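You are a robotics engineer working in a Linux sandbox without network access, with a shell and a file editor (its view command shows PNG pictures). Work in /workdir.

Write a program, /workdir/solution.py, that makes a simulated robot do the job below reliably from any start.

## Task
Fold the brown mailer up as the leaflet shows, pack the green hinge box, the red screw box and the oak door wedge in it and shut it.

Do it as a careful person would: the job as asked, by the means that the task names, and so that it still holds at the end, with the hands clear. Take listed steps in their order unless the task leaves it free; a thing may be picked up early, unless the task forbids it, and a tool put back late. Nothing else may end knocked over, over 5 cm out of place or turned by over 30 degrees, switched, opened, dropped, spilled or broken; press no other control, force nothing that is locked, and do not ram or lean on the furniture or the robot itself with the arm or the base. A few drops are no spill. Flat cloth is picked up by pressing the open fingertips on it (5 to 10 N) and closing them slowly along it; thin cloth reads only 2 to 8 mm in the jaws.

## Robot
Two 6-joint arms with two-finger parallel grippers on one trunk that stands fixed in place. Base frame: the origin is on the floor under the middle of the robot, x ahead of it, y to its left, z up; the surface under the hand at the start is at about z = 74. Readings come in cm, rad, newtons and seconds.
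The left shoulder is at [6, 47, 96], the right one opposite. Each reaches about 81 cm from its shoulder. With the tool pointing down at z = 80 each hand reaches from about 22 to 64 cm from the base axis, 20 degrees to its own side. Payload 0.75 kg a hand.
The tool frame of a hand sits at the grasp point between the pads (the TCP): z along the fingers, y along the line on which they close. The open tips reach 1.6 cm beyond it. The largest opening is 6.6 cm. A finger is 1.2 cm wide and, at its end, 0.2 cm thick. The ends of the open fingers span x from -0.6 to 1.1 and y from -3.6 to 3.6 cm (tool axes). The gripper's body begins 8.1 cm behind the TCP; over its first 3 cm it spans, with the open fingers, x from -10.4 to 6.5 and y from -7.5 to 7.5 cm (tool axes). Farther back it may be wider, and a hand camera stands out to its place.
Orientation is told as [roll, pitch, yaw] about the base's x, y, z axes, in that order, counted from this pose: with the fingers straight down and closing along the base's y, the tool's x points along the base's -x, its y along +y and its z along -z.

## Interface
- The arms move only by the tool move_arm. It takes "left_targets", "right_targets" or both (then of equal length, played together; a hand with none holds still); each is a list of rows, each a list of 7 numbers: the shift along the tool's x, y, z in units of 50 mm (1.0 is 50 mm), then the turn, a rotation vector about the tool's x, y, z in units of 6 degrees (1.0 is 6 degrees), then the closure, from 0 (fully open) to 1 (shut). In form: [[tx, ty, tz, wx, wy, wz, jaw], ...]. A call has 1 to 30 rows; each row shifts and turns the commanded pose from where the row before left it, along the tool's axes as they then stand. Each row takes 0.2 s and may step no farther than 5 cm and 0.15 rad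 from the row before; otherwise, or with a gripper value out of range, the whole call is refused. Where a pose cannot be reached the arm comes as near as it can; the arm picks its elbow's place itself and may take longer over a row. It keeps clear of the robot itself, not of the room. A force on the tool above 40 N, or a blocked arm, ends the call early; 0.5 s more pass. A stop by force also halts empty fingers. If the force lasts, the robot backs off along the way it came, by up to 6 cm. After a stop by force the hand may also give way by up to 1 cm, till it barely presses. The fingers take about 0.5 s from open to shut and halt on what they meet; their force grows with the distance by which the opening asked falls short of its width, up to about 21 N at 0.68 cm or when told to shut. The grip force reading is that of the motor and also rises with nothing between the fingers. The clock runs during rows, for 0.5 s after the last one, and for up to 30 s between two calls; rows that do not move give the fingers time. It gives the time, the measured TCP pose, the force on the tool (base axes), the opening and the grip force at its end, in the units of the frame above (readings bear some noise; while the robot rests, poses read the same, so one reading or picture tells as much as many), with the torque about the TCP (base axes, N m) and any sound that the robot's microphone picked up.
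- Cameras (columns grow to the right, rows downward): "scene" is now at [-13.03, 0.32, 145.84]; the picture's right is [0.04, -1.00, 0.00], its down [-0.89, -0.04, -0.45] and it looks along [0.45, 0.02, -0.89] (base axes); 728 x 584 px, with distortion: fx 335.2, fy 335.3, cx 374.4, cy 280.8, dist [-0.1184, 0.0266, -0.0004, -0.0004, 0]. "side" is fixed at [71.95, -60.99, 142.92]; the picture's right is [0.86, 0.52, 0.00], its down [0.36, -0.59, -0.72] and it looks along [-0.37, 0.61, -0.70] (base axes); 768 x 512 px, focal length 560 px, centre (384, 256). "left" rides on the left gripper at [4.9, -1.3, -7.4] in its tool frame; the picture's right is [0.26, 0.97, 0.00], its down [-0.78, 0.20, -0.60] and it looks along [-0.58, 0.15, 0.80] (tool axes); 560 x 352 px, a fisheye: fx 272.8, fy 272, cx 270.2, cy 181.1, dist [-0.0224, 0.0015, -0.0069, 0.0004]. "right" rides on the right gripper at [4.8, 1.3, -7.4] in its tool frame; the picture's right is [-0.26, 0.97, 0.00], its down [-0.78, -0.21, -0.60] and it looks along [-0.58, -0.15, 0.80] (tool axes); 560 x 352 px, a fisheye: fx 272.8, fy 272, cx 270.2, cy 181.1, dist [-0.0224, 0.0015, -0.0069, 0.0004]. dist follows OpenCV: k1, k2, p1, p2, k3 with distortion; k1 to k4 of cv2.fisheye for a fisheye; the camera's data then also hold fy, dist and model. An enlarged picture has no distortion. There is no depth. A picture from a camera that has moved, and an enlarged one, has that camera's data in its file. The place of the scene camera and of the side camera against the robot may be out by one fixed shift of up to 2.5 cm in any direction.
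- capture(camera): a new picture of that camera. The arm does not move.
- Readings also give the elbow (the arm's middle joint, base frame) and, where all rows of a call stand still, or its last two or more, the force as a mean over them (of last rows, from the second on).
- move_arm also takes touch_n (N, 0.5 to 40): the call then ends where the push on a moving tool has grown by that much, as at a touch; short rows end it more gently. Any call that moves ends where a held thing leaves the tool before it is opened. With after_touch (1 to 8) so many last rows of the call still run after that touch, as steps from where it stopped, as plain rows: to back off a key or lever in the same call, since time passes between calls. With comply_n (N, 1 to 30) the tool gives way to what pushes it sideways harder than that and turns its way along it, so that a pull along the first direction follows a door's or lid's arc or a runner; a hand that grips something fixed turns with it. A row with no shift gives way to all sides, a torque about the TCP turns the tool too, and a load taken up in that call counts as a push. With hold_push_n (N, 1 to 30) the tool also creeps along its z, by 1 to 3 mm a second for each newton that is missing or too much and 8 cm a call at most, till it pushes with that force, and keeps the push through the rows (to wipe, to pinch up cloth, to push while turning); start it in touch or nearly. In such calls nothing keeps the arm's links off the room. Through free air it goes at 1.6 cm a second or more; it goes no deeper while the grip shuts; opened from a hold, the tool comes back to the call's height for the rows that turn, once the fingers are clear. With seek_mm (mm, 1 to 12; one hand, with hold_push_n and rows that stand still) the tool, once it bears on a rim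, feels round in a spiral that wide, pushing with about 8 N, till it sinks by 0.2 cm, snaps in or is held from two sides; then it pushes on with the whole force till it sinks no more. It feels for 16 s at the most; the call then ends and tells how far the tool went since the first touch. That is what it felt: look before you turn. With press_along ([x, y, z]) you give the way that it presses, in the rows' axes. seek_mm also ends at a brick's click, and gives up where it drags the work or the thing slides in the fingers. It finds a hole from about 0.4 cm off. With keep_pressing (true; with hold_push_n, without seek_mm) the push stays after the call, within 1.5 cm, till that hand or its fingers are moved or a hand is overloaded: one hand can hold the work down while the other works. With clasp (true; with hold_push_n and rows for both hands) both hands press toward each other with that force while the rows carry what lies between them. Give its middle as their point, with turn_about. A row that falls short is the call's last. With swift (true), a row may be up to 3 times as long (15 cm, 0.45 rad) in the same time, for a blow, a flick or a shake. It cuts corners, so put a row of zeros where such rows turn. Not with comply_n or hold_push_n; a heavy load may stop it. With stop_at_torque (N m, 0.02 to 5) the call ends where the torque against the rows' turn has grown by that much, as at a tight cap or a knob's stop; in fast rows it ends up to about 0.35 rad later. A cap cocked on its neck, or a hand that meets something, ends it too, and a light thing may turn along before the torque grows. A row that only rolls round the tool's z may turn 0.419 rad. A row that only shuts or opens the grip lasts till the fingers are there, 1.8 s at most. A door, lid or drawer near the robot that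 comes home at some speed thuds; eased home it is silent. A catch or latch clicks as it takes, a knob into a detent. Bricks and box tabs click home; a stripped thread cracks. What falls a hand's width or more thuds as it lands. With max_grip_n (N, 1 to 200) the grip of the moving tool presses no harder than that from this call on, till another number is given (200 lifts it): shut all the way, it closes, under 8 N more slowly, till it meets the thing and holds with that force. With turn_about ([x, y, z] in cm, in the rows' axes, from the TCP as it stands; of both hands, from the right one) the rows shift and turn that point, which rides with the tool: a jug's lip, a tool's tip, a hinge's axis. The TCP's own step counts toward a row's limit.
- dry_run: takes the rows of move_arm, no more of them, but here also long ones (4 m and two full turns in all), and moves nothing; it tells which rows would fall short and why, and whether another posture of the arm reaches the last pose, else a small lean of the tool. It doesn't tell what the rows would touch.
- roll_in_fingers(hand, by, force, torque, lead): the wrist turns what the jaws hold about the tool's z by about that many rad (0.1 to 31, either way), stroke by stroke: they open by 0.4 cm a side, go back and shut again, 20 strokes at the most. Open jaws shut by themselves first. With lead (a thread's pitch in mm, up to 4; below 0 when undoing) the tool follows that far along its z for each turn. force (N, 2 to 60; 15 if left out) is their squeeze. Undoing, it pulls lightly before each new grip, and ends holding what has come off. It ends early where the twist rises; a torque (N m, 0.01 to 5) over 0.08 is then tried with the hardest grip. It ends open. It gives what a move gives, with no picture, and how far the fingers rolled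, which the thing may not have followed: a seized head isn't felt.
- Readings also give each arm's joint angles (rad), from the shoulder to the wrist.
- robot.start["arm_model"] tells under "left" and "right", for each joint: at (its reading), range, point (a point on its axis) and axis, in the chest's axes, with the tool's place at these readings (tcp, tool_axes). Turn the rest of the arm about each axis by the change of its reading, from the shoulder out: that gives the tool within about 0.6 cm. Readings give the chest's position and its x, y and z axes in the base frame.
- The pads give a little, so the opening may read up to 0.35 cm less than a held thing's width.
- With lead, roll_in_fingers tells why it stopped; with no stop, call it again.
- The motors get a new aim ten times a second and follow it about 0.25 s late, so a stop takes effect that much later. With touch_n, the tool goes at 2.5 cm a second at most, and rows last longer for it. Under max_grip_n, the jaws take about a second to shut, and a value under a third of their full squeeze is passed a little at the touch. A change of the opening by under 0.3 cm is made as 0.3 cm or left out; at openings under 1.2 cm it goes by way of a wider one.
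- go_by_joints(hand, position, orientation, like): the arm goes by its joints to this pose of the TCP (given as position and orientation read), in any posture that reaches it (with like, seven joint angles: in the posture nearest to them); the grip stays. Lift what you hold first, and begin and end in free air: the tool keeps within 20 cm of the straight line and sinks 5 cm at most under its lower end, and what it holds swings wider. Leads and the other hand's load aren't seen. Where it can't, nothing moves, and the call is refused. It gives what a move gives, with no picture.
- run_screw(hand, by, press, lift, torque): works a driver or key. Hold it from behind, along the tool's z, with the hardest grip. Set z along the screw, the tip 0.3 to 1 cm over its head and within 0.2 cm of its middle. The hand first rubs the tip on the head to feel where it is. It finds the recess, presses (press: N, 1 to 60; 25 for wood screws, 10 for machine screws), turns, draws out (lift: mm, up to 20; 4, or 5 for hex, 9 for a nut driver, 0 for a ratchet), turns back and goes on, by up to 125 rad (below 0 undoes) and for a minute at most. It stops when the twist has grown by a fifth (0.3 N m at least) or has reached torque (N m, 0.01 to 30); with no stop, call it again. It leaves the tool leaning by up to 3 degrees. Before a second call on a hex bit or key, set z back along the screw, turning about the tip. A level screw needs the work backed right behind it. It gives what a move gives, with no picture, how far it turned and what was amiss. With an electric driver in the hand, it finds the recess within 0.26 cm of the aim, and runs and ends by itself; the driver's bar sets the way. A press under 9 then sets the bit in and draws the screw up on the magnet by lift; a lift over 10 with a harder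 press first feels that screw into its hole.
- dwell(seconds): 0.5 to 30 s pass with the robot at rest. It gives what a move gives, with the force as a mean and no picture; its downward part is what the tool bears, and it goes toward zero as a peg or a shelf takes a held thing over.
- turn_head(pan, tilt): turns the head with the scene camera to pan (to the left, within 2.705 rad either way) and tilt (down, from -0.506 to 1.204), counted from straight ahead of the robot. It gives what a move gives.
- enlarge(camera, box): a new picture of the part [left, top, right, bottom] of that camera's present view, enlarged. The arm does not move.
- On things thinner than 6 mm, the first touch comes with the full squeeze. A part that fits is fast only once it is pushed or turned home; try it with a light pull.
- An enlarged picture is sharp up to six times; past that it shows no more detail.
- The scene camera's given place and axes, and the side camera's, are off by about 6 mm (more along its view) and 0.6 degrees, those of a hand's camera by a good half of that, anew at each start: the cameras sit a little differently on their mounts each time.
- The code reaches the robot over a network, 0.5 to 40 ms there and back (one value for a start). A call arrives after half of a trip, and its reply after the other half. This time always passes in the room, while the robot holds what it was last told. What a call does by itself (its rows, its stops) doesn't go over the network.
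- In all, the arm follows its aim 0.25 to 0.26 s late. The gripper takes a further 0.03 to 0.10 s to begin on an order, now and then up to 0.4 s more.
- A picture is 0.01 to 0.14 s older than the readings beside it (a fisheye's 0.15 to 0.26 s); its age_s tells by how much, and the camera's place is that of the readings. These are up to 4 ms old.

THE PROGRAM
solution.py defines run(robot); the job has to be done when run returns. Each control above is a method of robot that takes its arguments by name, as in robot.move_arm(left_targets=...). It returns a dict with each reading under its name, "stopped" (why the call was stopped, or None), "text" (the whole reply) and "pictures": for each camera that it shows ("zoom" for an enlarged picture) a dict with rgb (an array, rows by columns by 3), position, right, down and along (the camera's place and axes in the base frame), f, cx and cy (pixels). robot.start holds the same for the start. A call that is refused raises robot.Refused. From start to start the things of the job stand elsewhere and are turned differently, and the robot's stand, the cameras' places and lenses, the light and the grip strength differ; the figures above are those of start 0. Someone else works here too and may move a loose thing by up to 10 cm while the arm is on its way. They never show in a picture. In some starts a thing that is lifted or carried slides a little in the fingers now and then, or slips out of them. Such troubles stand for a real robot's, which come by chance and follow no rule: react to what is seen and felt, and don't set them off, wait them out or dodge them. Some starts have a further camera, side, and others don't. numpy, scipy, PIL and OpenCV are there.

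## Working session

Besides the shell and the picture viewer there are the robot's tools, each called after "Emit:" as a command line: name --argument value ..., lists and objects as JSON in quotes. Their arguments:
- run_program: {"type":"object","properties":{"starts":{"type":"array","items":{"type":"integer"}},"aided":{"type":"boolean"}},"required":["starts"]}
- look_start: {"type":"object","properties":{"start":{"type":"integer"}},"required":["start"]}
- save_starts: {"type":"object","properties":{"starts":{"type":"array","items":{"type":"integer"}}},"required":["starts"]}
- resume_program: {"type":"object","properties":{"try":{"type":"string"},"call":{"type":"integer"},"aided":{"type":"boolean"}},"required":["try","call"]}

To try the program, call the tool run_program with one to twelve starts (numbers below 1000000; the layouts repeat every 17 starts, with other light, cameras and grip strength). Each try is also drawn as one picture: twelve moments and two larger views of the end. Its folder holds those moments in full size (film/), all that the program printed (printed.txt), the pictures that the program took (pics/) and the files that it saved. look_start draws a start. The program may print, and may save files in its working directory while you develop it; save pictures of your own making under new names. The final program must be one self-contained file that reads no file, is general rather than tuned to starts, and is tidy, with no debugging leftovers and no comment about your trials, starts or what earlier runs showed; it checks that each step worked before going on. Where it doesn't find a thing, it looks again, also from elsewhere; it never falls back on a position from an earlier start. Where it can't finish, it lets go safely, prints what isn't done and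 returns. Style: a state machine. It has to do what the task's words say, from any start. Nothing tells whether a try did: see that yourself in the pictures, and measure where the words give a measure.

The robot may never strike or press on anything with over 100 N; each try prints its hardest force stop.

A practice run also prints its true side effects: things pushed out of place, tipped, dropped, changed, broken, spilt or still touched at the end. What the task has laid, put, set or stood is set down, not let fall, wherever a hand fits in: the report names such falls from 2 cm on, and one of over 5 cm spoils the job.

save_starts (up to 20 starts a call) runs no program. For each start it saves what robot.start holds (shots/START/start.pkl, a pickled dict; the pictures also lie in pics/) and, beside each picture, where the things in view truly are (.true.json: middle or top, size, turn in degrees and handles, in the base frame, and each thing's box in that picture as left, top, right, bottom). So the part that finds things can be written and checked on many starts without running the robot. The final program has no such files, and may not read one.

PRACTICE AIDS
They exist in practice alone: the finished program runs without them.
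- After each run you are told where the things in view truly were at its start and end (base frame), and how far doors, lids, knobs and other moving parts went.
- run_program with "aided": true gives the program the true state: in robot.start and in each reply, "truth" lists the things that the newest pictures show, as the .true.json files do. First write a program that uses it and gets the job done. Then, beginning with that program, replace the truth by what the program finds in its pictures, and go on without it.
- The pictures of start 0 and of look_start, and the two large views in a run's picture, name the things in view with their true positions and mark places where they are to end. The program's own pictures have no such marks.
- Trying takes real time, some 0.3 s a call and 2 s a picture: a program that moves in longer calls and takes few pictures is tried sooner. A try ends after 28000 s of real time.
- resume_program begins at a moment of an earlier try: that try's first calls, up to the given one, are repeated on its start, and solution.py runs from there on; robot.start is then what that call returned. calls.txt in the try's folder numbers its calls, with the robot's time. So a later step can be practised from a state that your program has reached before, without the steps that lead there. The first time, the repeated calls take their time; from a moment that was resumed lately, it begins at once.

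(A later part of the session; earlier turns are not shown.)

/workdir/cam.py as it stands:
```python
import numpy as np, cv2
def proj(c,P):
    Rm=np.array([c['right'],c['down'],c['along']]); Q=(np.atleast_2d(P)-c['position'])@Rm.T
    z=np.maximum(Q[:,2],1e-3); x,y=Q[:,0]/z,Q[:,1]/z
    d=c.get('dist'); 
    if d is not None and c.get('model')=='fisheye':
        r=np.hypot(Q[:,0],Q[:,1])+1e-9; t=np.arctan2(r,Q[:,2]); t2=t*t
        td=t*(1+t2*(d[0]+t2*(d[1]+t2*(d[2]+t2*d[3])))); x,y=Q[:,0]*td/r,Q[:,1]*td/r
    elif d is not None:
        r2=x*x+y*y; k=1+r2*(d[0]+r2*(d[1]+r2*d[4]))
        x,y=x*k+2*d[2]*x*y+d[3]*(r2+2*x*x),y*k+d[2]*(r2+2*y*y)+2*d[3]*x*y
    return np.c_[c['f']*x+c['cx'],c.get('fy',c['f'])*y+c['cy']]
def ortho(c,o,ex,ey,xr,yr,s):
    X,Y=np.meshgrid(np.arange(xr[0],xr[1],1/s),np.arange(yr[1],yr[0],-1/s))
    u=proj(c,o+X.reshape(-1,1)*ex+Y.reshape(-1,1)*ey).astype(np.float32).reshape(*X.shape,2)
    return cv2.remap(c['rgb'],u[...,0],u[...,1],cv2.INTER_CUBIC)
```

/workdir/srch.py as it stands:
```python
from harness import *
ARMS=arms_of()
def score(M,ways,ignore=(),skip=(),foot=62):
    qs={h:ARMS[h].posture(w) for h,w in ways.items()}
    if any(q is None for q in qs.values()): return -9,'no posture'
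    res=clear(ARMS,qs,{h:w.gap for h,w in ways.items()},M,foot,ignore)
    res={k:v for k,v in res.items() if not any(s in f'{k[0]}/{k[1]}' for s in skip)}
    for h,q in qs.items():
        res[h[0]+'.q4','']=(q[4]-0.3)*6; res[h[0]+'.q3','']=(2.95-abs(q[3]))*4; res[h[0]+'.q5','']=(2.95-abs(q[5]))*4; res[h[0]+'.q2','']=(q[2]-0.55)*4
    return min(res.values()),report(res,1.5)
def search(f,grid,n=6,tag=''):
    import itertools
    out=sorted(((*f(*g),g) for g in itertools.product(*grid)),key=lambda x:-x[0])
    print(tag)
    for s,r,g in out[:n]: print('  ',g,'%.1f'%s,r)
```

Emit:
resume_program --try "040_start6" --call 227 --aided true

```text
start 6: the program ran to its end; ended at 403 s after 20 calls; force stops 0; side effects: hp mailer right inner is still touched; hp mailer left inner is still touched; picture: runs/042_start6/film.png
truly, at the start (base frame, cm): brown mailer middle [32.4, -5.9, 74.1], turned -98.0 degrees; green hinge box middle [24.9, 40.8, 74.9], turned -17.0 degrees; brown mailer inside top [32.8, -5.9, 74.3], turned -98.0 degrees; red screw box middle [28.6, -34.8, 74.9], turned -167.0 degrees; oak door wedge middle [42.0, -30.8, 74.9], turned 155.0 degrees; brown mailer right back ear middle [39.4, -18.7, 74.1], turned to 0.0 degrees (shut 90.0, open 0.0); brown mailer right lid wing middle [48.3, -18.9, 74.1], turned to 0.0 degrees (shut 90.0, open 0.0); brown mailer right wall top middle [30.2, -22.0, 74.1], turned to 0.0 degrees (shut 90.0, open 0.0); brown mailer left outer wall middle [34.1, 6.7, 74.1], turned to -0.0 degrees (shut 90.0, open 0.0); brown mailer right inner wall middle [29.7, -25.4, 74.1], turned to 0.0 degrees (shut 90.0, open 0.0); brown mailer left wall top middle [34.6, 10.2, 74.1], turned to 0.0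 degrees (shut 90.0, open 0.0); brown mailer right outer wall middle [30.7, -18.5, 74.1], turned to -0.0 degrees (shut 90.0, open 0.0); brown mailer left inner wall middle [35.0, 13.6, 74.1], turned to 0.0 degrees (shut 90.0, open 0.0); brown mailer left back ear middle [42.6, 4.6, 74.1], turned to 0.0 degrees (shut 90.0, open 0.0); brown mailer left front ear middle [25.4, 6.9, 74.1], turned to -0.0 degrees (shut 90.0, open 0.0); brown mailer back wall middle [41.1, -7.1, 74.1], turned to -0.0 degrees (shut 90.0, open 0.0)
truly, at the end (base frame, cm): brown mailer middle [40.8, 1.0, 74.4], turned -97.0 degrees; green hinge box middle [24.9, 40.8, 74.9], turned -17.0 degrees; brown mailer inside top [41.2, 1.0, 74.5], turned -97.0 degrees; red screw box middle [28.6, -34.8, 74.9], turned -167.0 degrees; oak door wedge middle [42.0, -30.8, 74.9], turned 155.0 degrees; brown mailer right wall top middle [39.9, -8.3, 80.9], turned to 57.1 degrees (shut 90.0, open 0.0); brown mailer right inner wall middle [39.9, -7.1, 78.1], turned to 105.4 degrees (shut 90.0, open 0.0); brown mailer left inner wall middle [41.9, 9.0, 78.2], turned to 106.0 degrees (shut 90.0, open 0.0); brown mailer right outer wall middle [39.7, -8.5, 77.6], turned to 89.1 degrees (shut 90.0, open 0.0); brown mailer left wall top middle [42.2, 10.3, 80.9], turned to 54.6 degrees (shut 90.0, open 0.0); brown mailer left outer wall middle [42.1, 10.6, 77.6], turned to 89.1 degrees (shut 90.0, open 0.0); brown mailer left front ear middle [38.5, 10.7, 77.9], turned to 89.4 degrees (shut 90.0, open 0.0); brown mailer right front ear middle [36.3, -7.7, 77.9], turned to 89.4 degrees (shut 90.0, open 0.0); brown mailer right back ear middle [43.4, -8.6, 77.6], turned to 89.3 degrees (shut 90.0, open 0.0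); brown mailer left back ear middle [45.6, 9.8, 77.6], turned to 89.3 degrees (shut 90.0, open 0.0); brown mailer front wall middle [34.9, 1.8, 77.8], turned to 83.0 degrees (shut 90.0, open 0.0)
truly, parts that move: brown mailer right back ear turns from 90 (shut) to 0 (open) degrees: 0 at the start, 0 to 107.2 on the way, 89.3 at the end; brown mailer right lid wing turns from 90 (shut) to 0 (open) degrees: 0 at the start, 0 to 0.1 on the way, 0.1 at the end; brown mailer right wall top turns from 90 (shut) to 0 (open) degrees: 0 at the start, -0.3 to 70.4 on the way, 57.1 at the end; brown mailer left outer wall turns from 90 (shut) to 0 (open) degrees: -0 at the start, -0.1 to 91.8 on the way, 89.1 at the end; brown mailer right inner wall turns from 90 (shut) to 0 (open) degrees: 0 at the start, 0 to 122.5 on the way, 105.4 at the end; brown mailer left wall top turns from 90 (shut) to 0 (open) degrees: 0 at the start, -0.4 to 66.7 on the way, 54.6 at the end; brown mailer right outer wall turns from 90 (shut) to 0 (open) degrees: -0 at the start, -0.1 to 92.4 on the way, 89.1 at the end; brown mailer left inner wall turns from 90 (shut) to 0 (open) degrees: 0 at the start, -0.1 to 118.2 on the way, 106 at the end
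[88. 40.] [8.52 0.06 8.35] F[ 3.07  0.41 -4.  ] w4.7 B~78 F~84 TK~-4 lBE=93 lFE=97 lI=26 lO=91 lT=8 lW=16 lid~-10 rBE=93 rFE=97 rI=22 rO=91 rT=8 |[40.7, 1.1, 74.1] -96 t0
[88. 65.] [8.17 0.16 7.79] F[ 3.92 -3.03  7.3 ] w4.1 B~78 F~84 TK~-4 lBE=98 lFE=106 lI=36 lO=92 lT=15 lW=16 lid~-10 rBE=97 rFE=104 rI=32 rO=92 rT=19 |[40.7, 1.1, 74.1] -96 t0
[86. 95.] [8.2  0.06 6.68] F[ 1.73 -0.23  8.5 ] w3.5 B~78 F~84 TK~-4 lBE=92 lFE=90 lI=39 lO=90 lT=34 lW=16 lid~-10 rBE=94 rFE=88 rI=32 rO=84 rT=69 |[40.7, 1.1, 74.1] -96 t0
dwelt  B~78 F~84 TK~-4 lBE=92 lFE=90 lI=38 lO=90 lT=35 lW=16 lid~-10 rBE=94 rFE=88 rI=31 rO=84 rT=70 |[40.7, 1.1, 74.1] -96 t0
[ 86. 130.] [7.58 0.17 6.59] F[ 0.53 -2.26 14.7 ] w2.6 B~78 F~84 TK~-4 lBE=98 lFE=90 lI=48 lO=90 lT=67 lW~16 lid~-10 rBE=107 rFE=90 rI=31 rO=90 rT=69 |[40.8, 1.1, 74.1] -96 t0
[ 87. 155.] [7.54 0.18 6.38] F[ 4.4  -5.79 20.4 ] w1.7 B~78 F~84 TK~-4 lBE=89 lFE=89 lI=93 lO=89 lT=66 lW~16 lid~-10 rBE=107 rFE=112 rI=63 rO=92 rT=53 |[40.8, 1.1, 74.1] -96 t0
   * 240 stopped in row 5 (right hand): the held thing left the tool; the commanded pose is now the
[ 90. 180.] [8.66 0.22 4.  ] F[ 0.52  0.86 12.8 ] w0.8 B~78 F~84 TK~-4 lBE=90 lFE=90 lI=115 lO=90 lT=63 lW~16 lid~-10 rBE=90 rFE=90 rI=121 rO=90 rT=58 |[40.7, 1.1, 74.1] -96 t0
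squeeze [8.76 0.18 3.94] F[-1.12  1.19 13.9 ] w0.8 B~78 F~84 TK~-4 lBE=90 lFE=90 lI=118 lO=90 lT=61 lW~16 lid~-10 rBE=90 rFE=90 rI=120 rO=90 rT=60 |[40.7, 1.1, 74.1] -96 t0
dwelt [8.76 0.18 3.94] F[-1.12  1.19 13.9 ] w0.8 B~78 F~84 TK~-4 lBE=90 lFE=90 lI=118 lO=90 lT=61 lW~16 lid~-10 rBE=90 rFE=90 rI=120 rO=90 rT=60 |[40.7, 1.1, 74.1] -96 t0
CK squeezed 245
open [ 7.7  -0.08  3.56] F[-2.38  0.67 -1.9 ] w3.0 B~78 F=83 TK~-4 lBE=89 lFE=89 lI=106 lO=89 lT=55 lW~16 lid~-10 rBE=89 rFE=89 rI=105 rO=89 rT=57 |[40.8, 1.0, 74.4] -97 t3
```

```bash
cd /workdir; ls; wc -l src/*.py harness.py ex_*.py srch.py
```

```text
__pycache__
an1.py
an2.py
an3.py
an4.py
an5.py
an6.py
an7.py
an8.py
cal18.pkl
cal4.pkl
cal6.pkl
calposes.pkl
cam.py
dev.py
ex_ear.py
ex_side.py
fit0.py
geo0.py
harness.py
mont.py
pics
rp.sh
runs
shots
solution.py
src
srch.py
start0
t1.py
t2.py
v
   85 src/p0_head.py
  208 src/p1_arm.py
   90 src/p2_card.py
  140 src/p3_room.py
  181 harness.py
   21 ex_ear.py
   89 ex_side.py
   15 srch.py
  829 total
```

```bash
cd /workdir; cat src/p0_head.py src/p1_arm.py src/p2_card.py
```

```text
"""Fold a roll-end mailer, pack three things in it and shut it, with two arms.

Lengths are in cm, forces in N, angles in degrees unless they are joint angles.
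The mailer's own frame has its origin under the middle of its floor, X along
its long side, Y toward the lid and z up from the table.
"""
import heapq
import re
from collections import namedtuple

import cv2
import numpy as np
from scipy.ndimage import map_coordinates
from scipy.optimize import least_squares
from scipy.spatial import cKDTree
from scipy.spatial.transform import Rotation

LEFT, RIGHT = "left", "right"
HANDS = (LEFT, RIGHT)
OTHER = {LEFT: RIGHT, RIGHT: LEFT}
SIGN = {LEFT: -1, RIGHT: 1}
TABLE_Z = 74.0


class Trouble(Exception):
    """A step did not come out as it should."""


# --------------------------------------------------------------------------
# Geometry
# --------------------------------------------------------------------------

def vec(*values):
    return np.array(values, float)


def unit(v):
    return np.asarray(v, float) / np.linalg.norm(v)


def sin(degrees):
    return np.sin(np.radians(degrees))


def cos(degrees):
    return np.cos(np.radians(degrees))


def wrap(degrees, period=360):
    return (degrees + period / 2) % period - period / 2


def rot(rotvec):
    """Rotation matrix of a rotation vector in radians."""
    angle = np.linalg.norm(rotvec)
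    if angle < 1e-12:
        return np.eye(3)
    x, y, z = np.asarray(rotvec, float) / angle
    cross = np.array([[0, -z, y], [z, 0, -x], [-y, x, 0]])
    return np.eye(3) + np.sin(angle) * cross + (1 - np.cos(angle)) * cross @ cross


def unrot(matrix):
    return Rotation.from_matrix(matrix).as_rotvec()


def about_x(degrees):
    return rot([np.radians(degrees), 0, 0])


def about_y(degrees):
    return rot([0, np.radians(degrees), 0])


def about_z(degrees):
    return rot([0, 0, np.radians(degrees)])


def aim(azimuth, pitch, roll=0):
    """Tool axes for fingers that point along an azimuth and down by a pitch.

    With no roll the jaws close along a level line.
    """
    level = np.array([[0, 0, 1], [0, 1, 0], [-1, 0, 0]], float)
    return about_z(azimuth) @ about_y(pitch) @ level @ about_z(roll)
# --------------------------------------------------------------------------
# Arms
# --------------------------------------------------------------------------

JOINTS = [0, 1, 3, 4, 5, 6]
FULL_GAP = 6.59
TIP = 1.6
JOINT_SLACK = vec(3, 12, 9, 4, 4, 7) / 1000       # rad that friction leaves undone
JOINT_STIFFNESS = vec(75, 220, 150, 25, 100, 15)  # N m per rad
USUAL_POSTURE = vec(0.8, 0.5, 1.6, 0, 0.9, 0)
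NO_PUSH = np.zeros(3)

# Where the TCP is to be, the opening of the jaws and the force that the tool is to exert.
Way = namedtuple("Way", "p R gap push")


class Arm:
    """One arm's kinematics, its calibration and what it was last told."""

    def __init__(self, name, start):
        model, chest = start["arm_model"][name], np.array(start["chest position"])
        self.name = name
        self.q_zero = np.array(model["at"])[JOINTS]
        self.points = np.array(model["point"])[JOINTS] + chest
        self.axes = np.array([unit(model["axis"][j]) for j in JOINTS])
        self.limits = np.array(model["range"])[JOINTS]
        self.tcp = np.array(model["tcp"]) + chest
        self.tool = Rotation.from_matrix(np.array(model["tool_axes"]).T).as_matrix()
        self.offset, self.gain, self.shift = np.zeros(6), np.zeros(6), np.zeros(3)
        self.gap = FULL_GAP
        self.read(start)
        self.restart()

    def read(self, reply):
        name = self.name
        self.q_read = np.array(reply[name + "_joint angles"])[JOINTS]
        turn = Rotation.from_euler("xyz", reply[name + "_orientation"]).as_matrix()
        self.pose_read = np.array(reply[name + "_position"]), turn @ np.diag([-1.0, 1, -1])
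        self.width = reply[name + "_grip_width"]
        self.force = np.array(reply[name + "_contact_force"])

    def restart(self):
        """Take the measured pose as the commanded one, as the robot does after a stop."""
        self.command = self.pose_read
        self.q = self.true_joints(self.q_read)
        self.slack, self.give = np.zeros(6), np.zeros(6)
        self.push = NO_PUSH

    def true_joints(self, q):
        return q + self.offset + self.gain * (q - USUAL_POSTURE)

    def read_joints(self, q):
        return (q - self.offset + self.gain * USUAL_POSTURE) / (1 + self.gain)

    def chain(self, q):
        """TCP, tool axes, Jacobian and joint places by the robot's own model."""
        turn, shift, axes, places = np.eye(3), np.zeros(3), [], []
        for axis, point, angle in zip(self.axes, self.points, q - self.q_zero):
            axes.append(turn @ axis)
            places.append(turn @ point + shift)
            step = rot(axis * angle)
            shift, turn = shift + turn @ (point - step @ point), turn @ step
        p, axes, places = turn @ self.tcp + shift, np.array(axes), np.array(places)
        return p, turn @ self.tool, np.vstack([np.cross(axes, p - places).T, axes.T]), places

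    def pose(self, q=None):
        """The true pose of the TCP at the given joint angles, or as it stands."""
        p, R = self.chain(self.true_joints(self.q_read) if q is None else q)[:2]
        return p + self.shift, R

    def solve(self, way, q, rounds=30):
        """Joint angles near q that reach a way point, or None."""
        weight = vec(1, 1, 1, 20, 20, 20)
        low, high = self.limits.T + self.offset + vec(0.02, -0.02)[:, None]
        for _ in range(rounds):
            p, R, jacobian, _ = self.chain(q)
            miss = np.r_[way.p - self.shift - p, unrot(way.R @ R.T)] * weight
            if np.abs(miss).max() < 3e-3:
                break
            jacobian = jacobian * weight[:, None]
            step = np.linalg.solve(jacobian.T @ jacobian + 0.05 * np.eye(6), jacobian.T @ miss)
            q = np.clip(q + step * min(1, 0.4 / np.abs(step).max()), low, high)
        return q if np.linalg.norm(miss) < 0.1 else None

    def posture(self, way):
        """Joint angles for a way point with the wrist bent the usual way, or None."""
        found = []
        for roll in (0, 1.4, -1.4):
            for spin in (0, 2, -2):
                q = self.solve(way, vec(0.8, 0.4, 1.7, roll, 0.9, spin), 50)
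                if q is not None and q[4] > 0.1:
                    found.append(q)
            if found:
                return min(found, key=lambda q: abs(q[3]))
        return None

    def line(self, ways, step, turn_step):
        """Joint angles, opening and push along straight lines through way points."""
        last, q, out = Way(*self.pose(self.q), self.gap, self.push), self.q, []
        for way in ways:
            turn = unrot(way.R @ last.R.T)
            count = max(1, int(np.ceil(max(np.linalg.norm(way.p - last.p) / step,
                                           np.linalg.norm(turn) / turn_step))))
            for part in np.arange(1, count + 1) / count:
                q = self.solve(Way(last.p + (way.p - last.p) * part, rot(turn * part) @ last.R, 0, 0), q)
                if q is None:
                    raise Trouble(f"the {self.name} hand cannot reach {np.round(way.p)}")
                out.append((q, last.gap + (way.gap - last.gap) * part, last.push + (way.push - last.push) * part))
            last = way
        return out

    def swing(self, postures, gap):
        """The same along straight lines in joint space."""
        out, last = [], self.q
        for goal in postures:
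            count = max(1, int(np.abs(goal - last).max() / 0.14))
            while True:
                qs = np.linspace(last, goal, count + 1)
                poses = [self.pose(q) for q in qs]
                if all(np.linalg.norm(a[0] - b[0]) < 3.8 and np.linalg.norm(unrot(a[1] @ b[1].T)) < 0.12
                       for a, b in zip(poses, poses[1:])):
                    break
                count += 1 + count // 6
            out += [(q, gap, NO_PUSH) for q in qs[1:]]
            last = goal
        return out

    def rows(self, q, gap, push, last):
        """Rows of move_arm that bring the true joints to q, allowing for friction and the push."""
        give = self.chain(q)[2][:3].T @ push / 100 / JOINT_STIFFNESS
        self.slack = np.clip(self.slack + 2 * (q + give - self.q - self.give), -JOINT_SLACK, JOINT_SLACK)
        self.q, self.push, self.give = q, push, give
        if last or abs(gap - self.gap) > 0.35:
            self.gap = gap
        p, R = self.chain(self.read_joints(q) + self.slack + give)[:2]
        p0, R0 = self.command
        shift, turn = R0.T @ (p - p0), unrot(R0.T @ R)
        self.command = p, R
        count = int(max(np.linalg.norm(shift) / 4.9, np.linalg.norm(turn) / 0.148)) + 1
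        closure = float(np.clip(1 - self.gap / FULL_GAP, 0, 1))
        return [[*(rot(-turn * k / count) @ shift / count / 5).tolist(),
                 *(np.degrees(turn) / count / 6).tolist(), closure] for k in range(count)]


class Body:
    """Both arms and the cameras."""

    def __init__(self, robot):
        self.robot = robot
        self.arms = {hand: Arm(hand, robot.start) for hand in HANDS}

    def note(self, reply):
        for arm in self.arms.values():
            if arm.name + "_joint angles" in reply:
                arm.read(reply)
        return reply

    def play(self, paths, carrying=False, **options):
        """Play joint paths of one or both arms together; a stop is trouble.

        Card slides off a finger as it folds, which ends a call too; then the rest is played.
        """
        length = max(len(path) for path in paths.values())
        rows, steps = {hand: [] for hand in paths}, []
        for k in range(length):
            new = {hand: self.arms[hand].rows(*path[min(k, len(path) - 1)], k >= len(path) - 1)
                   for hand, path in paths.items()}
            count = max(len(part) for part in new.values())
            steps += [k] * count
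            for hand, part in new.items():
                rows[hand] += part + [[0.0] * 6 + part[-1][6:]] * (count - len(part))
        for k in range(0, len(steps), 30):
            reply = self.note(self.robot.move_arm(**{h + "_targets": r[k:k + 30] for h, r in rows.items()}, **options))
            stop = reply["stopped"]
            short = [hand for hand in paths if any(hand in key and "reach" in key for key in reply)]
            if not stop and not short:
                continue
            rest = {hand: [(arm.q, arm.gap, arm.push)] for hand, arm in self.arms.items()}
            for hand in HANDS if stop else paths:
                self.arms[hand].restart()
            if carrying or "left the tool" not in (stop or ""):
                raise Trouble(stop or f"the {short[0]} hand fell short")
            row = re.search(r"row (\d+)", stop)
            done = steps[min(k + (int(row[1]) if row else 30), len(steps) - 1)]
            return self.play(rest | {hand: path[min(done, len(path) - 1):] for hand, path in paths.items()}, **options)

    def move(self, ways, step=2.0, turn_step=0.1, **options):
        """Move hands along straight lines; ways holds a list of way points for each hand."""
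        self.play({hand: self.arms[hand].line(points, step, turn_step) for hand, points in ways.items()}, **options)

    def swing(self, ways):
        """Move hands through free air by their joints."""
        paths = {}
        for hand, points in ways.items():
            postures = [self.arms[hand].posture(way) for way in points]
            if any(q is None for q in postures):
                raise Trouble(f"the {hand} arm has no posture for the next step")
            paths[hand] = self.arms[hand].swing(postures, points[-1].gap)
        self.play(paths)

    def grip(self, hand, gap, **options):
        arm = self.arms[hand]
        self.play({hand: [(arm.q, gap, arm.push)] * 2}, **options)

    def picture(self, camera, box=None):
        if box is None:
            return self.note(self.robot.capture(camera=camera))["pictures"][camera]
        return self.note(self.robot.enlarge(camera=camera, box=[int(v) for v in box]))["pictures"]["zoom"]
# --------------------------------------------------------------------------
# The mailer
# --------------------------------------------------------------------------

CARD = 0.3
FLOOR_X, FLOOR_Y = 9.58, 5.65
EAR_X, RIDGE_X, INNER_X, STRIP_X = 9.23, 15.89, 16.57, 22.4
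LID_Y, TUCK_Y, END_Y = 11.94, 22.9, 28.45
WING_X, WING_END = 8.43, 13.6
WALL = 6.28

# A panel of the flat blank: the panel it hangs on, a point and the axis of its crease, and its outline.
Panel = namedtuple("Panel", "parent point axis outline")


def make_panels():
    def flip(outline, x, y):
        return [(u * x, v * y) for u, v in outline]

    def whole(half):
        return half + flip(half, -1, 1)[::-1]

    ear = [(EAR_X, 5.95), (14.0, 5.95), (14.26, 6.25), (14.26, 10.1), (11.85, 11.47), (EAR_X, 11.68)]
    wing = [(WING_X, 12.1), (9.6, 12.25), (11, 13.15), (12.3, 14.6), (WING_END, 16.5), (WING_END, 20.1), (WING_X, 22.1)]
    inner = [(INNER_X, 5.35), (STRIP_X, 5.1), (STRIP_X, 3.98), (22.65, 3.85), (22.65, 2.0), (STRIP_X, 1.87)]
    panels = {
        "floor": (None, (0, 0), (0, 0), whole([(FLOOR_X, -FLOOR_Y), (FLOOR_X, FLOOR_Y)])),
        "front wall": ("floor", (0, -FLOOR_Y), (-1, 0),
                       whole([(EAR_X, -FLOOR_Y), (EAR_X, -11.9), (1.05, -11.9), (0.85, -11.25), (0.4, -10.9)])),
        "back wall": ("floor", (0, FLOOR_Y), (1, 0), whole([(EAR_X, FLOOR_Y), (EAR_X, LID_Y)])),
        "lid": ("back wall", (0, LID_Y), (1, 0), whole([(WING_X, LID_Y), (WING_X, TUCK_Y)])),
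        "tuck flap": ("lid", (0, TUCK_Y), (1, 0),
                      whole([(7.9, TUCK_Y), (7.9, 26.4), (7.65, 27.4), (6.9, 28.15), (5.9, END_Y)])),
    }
    for hand, s in SIGN.items():
        for name, parent, x, outline in (
                ("front ear", "front wall", EAR_X, flip(ear, 1, -1)),
                ("back ear", "back wall", EAR_X, ear),
                ("lid wing", "lid", WING_X, wing),
                ("outer wall", "floor", FLOOR_X, [(FLOOR_X, -5.75), (RIDGE_X, -5.75), (RIDGE_X, 5.75), (FLOOR_X, 5.75)]),
                ("wall top", f"{hand} outer wall", RIDGE_X,
                 [(RIDGE_X, -5.37), (INNER_X, -5.35), (INNER_X, 5.35), (RIDGE_X, 5.37)]),
                ("inner wall", f"{hand} wall top", INNER_X, inner + flip(inner, 1, -1)[::-1])):
            panels[f"{hand} {name}"] = (parent, (s * x, 0), (0, -s), flip(outline, s, 1))
    return {name: Panel(parent, vec(*point, CARD / 2), vec(*axis, 0), np.c_[outline, np.full(len(outline), CARD / 2)])
            for name, (parent, point, axis, outline) in panels.items()}


PANELS = make_panels()


class Mailer:
    """Where the mailer lies and how far its creases are folded."""

    def __init__(self, x, y, yaw, folds=None):
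        self.x, self.y, self.yaw = x, y, yaw
        self.folds = {name: 0.0 for name in PANELS if name != "floor"} | dict(folds or {})
        self.origin, self.axes = vec(x, y, TABLE_Z), about_z(yaw)

    def frames(self):
        """For each panel, the turn and shift that take it from the flat blank to the base frame."""
        out = {"floor": (self.axes, self.origin)}
        for name, panel in PANELS.items():
            if panel.parent:
                turn, shift = out[panel.parent]
                fold = rot(panel.axis * np.radians(self.folds[name]))
                out[name] = turn @ fold, shift + turn @ (panel.point - fold @ panel.point)
        return out

    def outlines(self):
        return {name: PANELS[name].outline @ turn.T + shift for name, (turn, shift) in self.frames().items()}

    def way(self, hand, tip, axes, gap=0.0, finger=None, push=(0, 0, 0)):
        """A way point from where the fingertips are to be, in the mailer's frame.

        It is written for the right hand and mirrored for the left one. With finger (a direction)
        the tip is that of the finger on that side, else the middle between both.
        """
        mirror = np.diag([SIGN[hand], 1.0, 1.0])
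        side = 0 if finger is None else np.sign(axes[:, 1] @ finger)
        tcp = np.array(tip, float) - axes @ vec(0, side * gap / 2, TIP)
        turn = self.axes @ mirror
        return Way(self.origin + turn @ tcp, turn @ axes @ np.diag([1.0, SIGN[hand], 1.0]), gap, turn @ np.array(push, float))

    def tip(self, arm, finger=None):
        """Where an arm's fingertips are, in the same terms."""
        p, R = arm.pose()
        back = np.diag([SIGN[arm.name], 1.0, 1.0]) @ self.axes.T
        side = 0 if finger is None else np.sign((back @ R[:, 1]) @ finger)
        return back @ (p + R @ vec(0, side * arm.width / 2, TIP) - self.origin)
```

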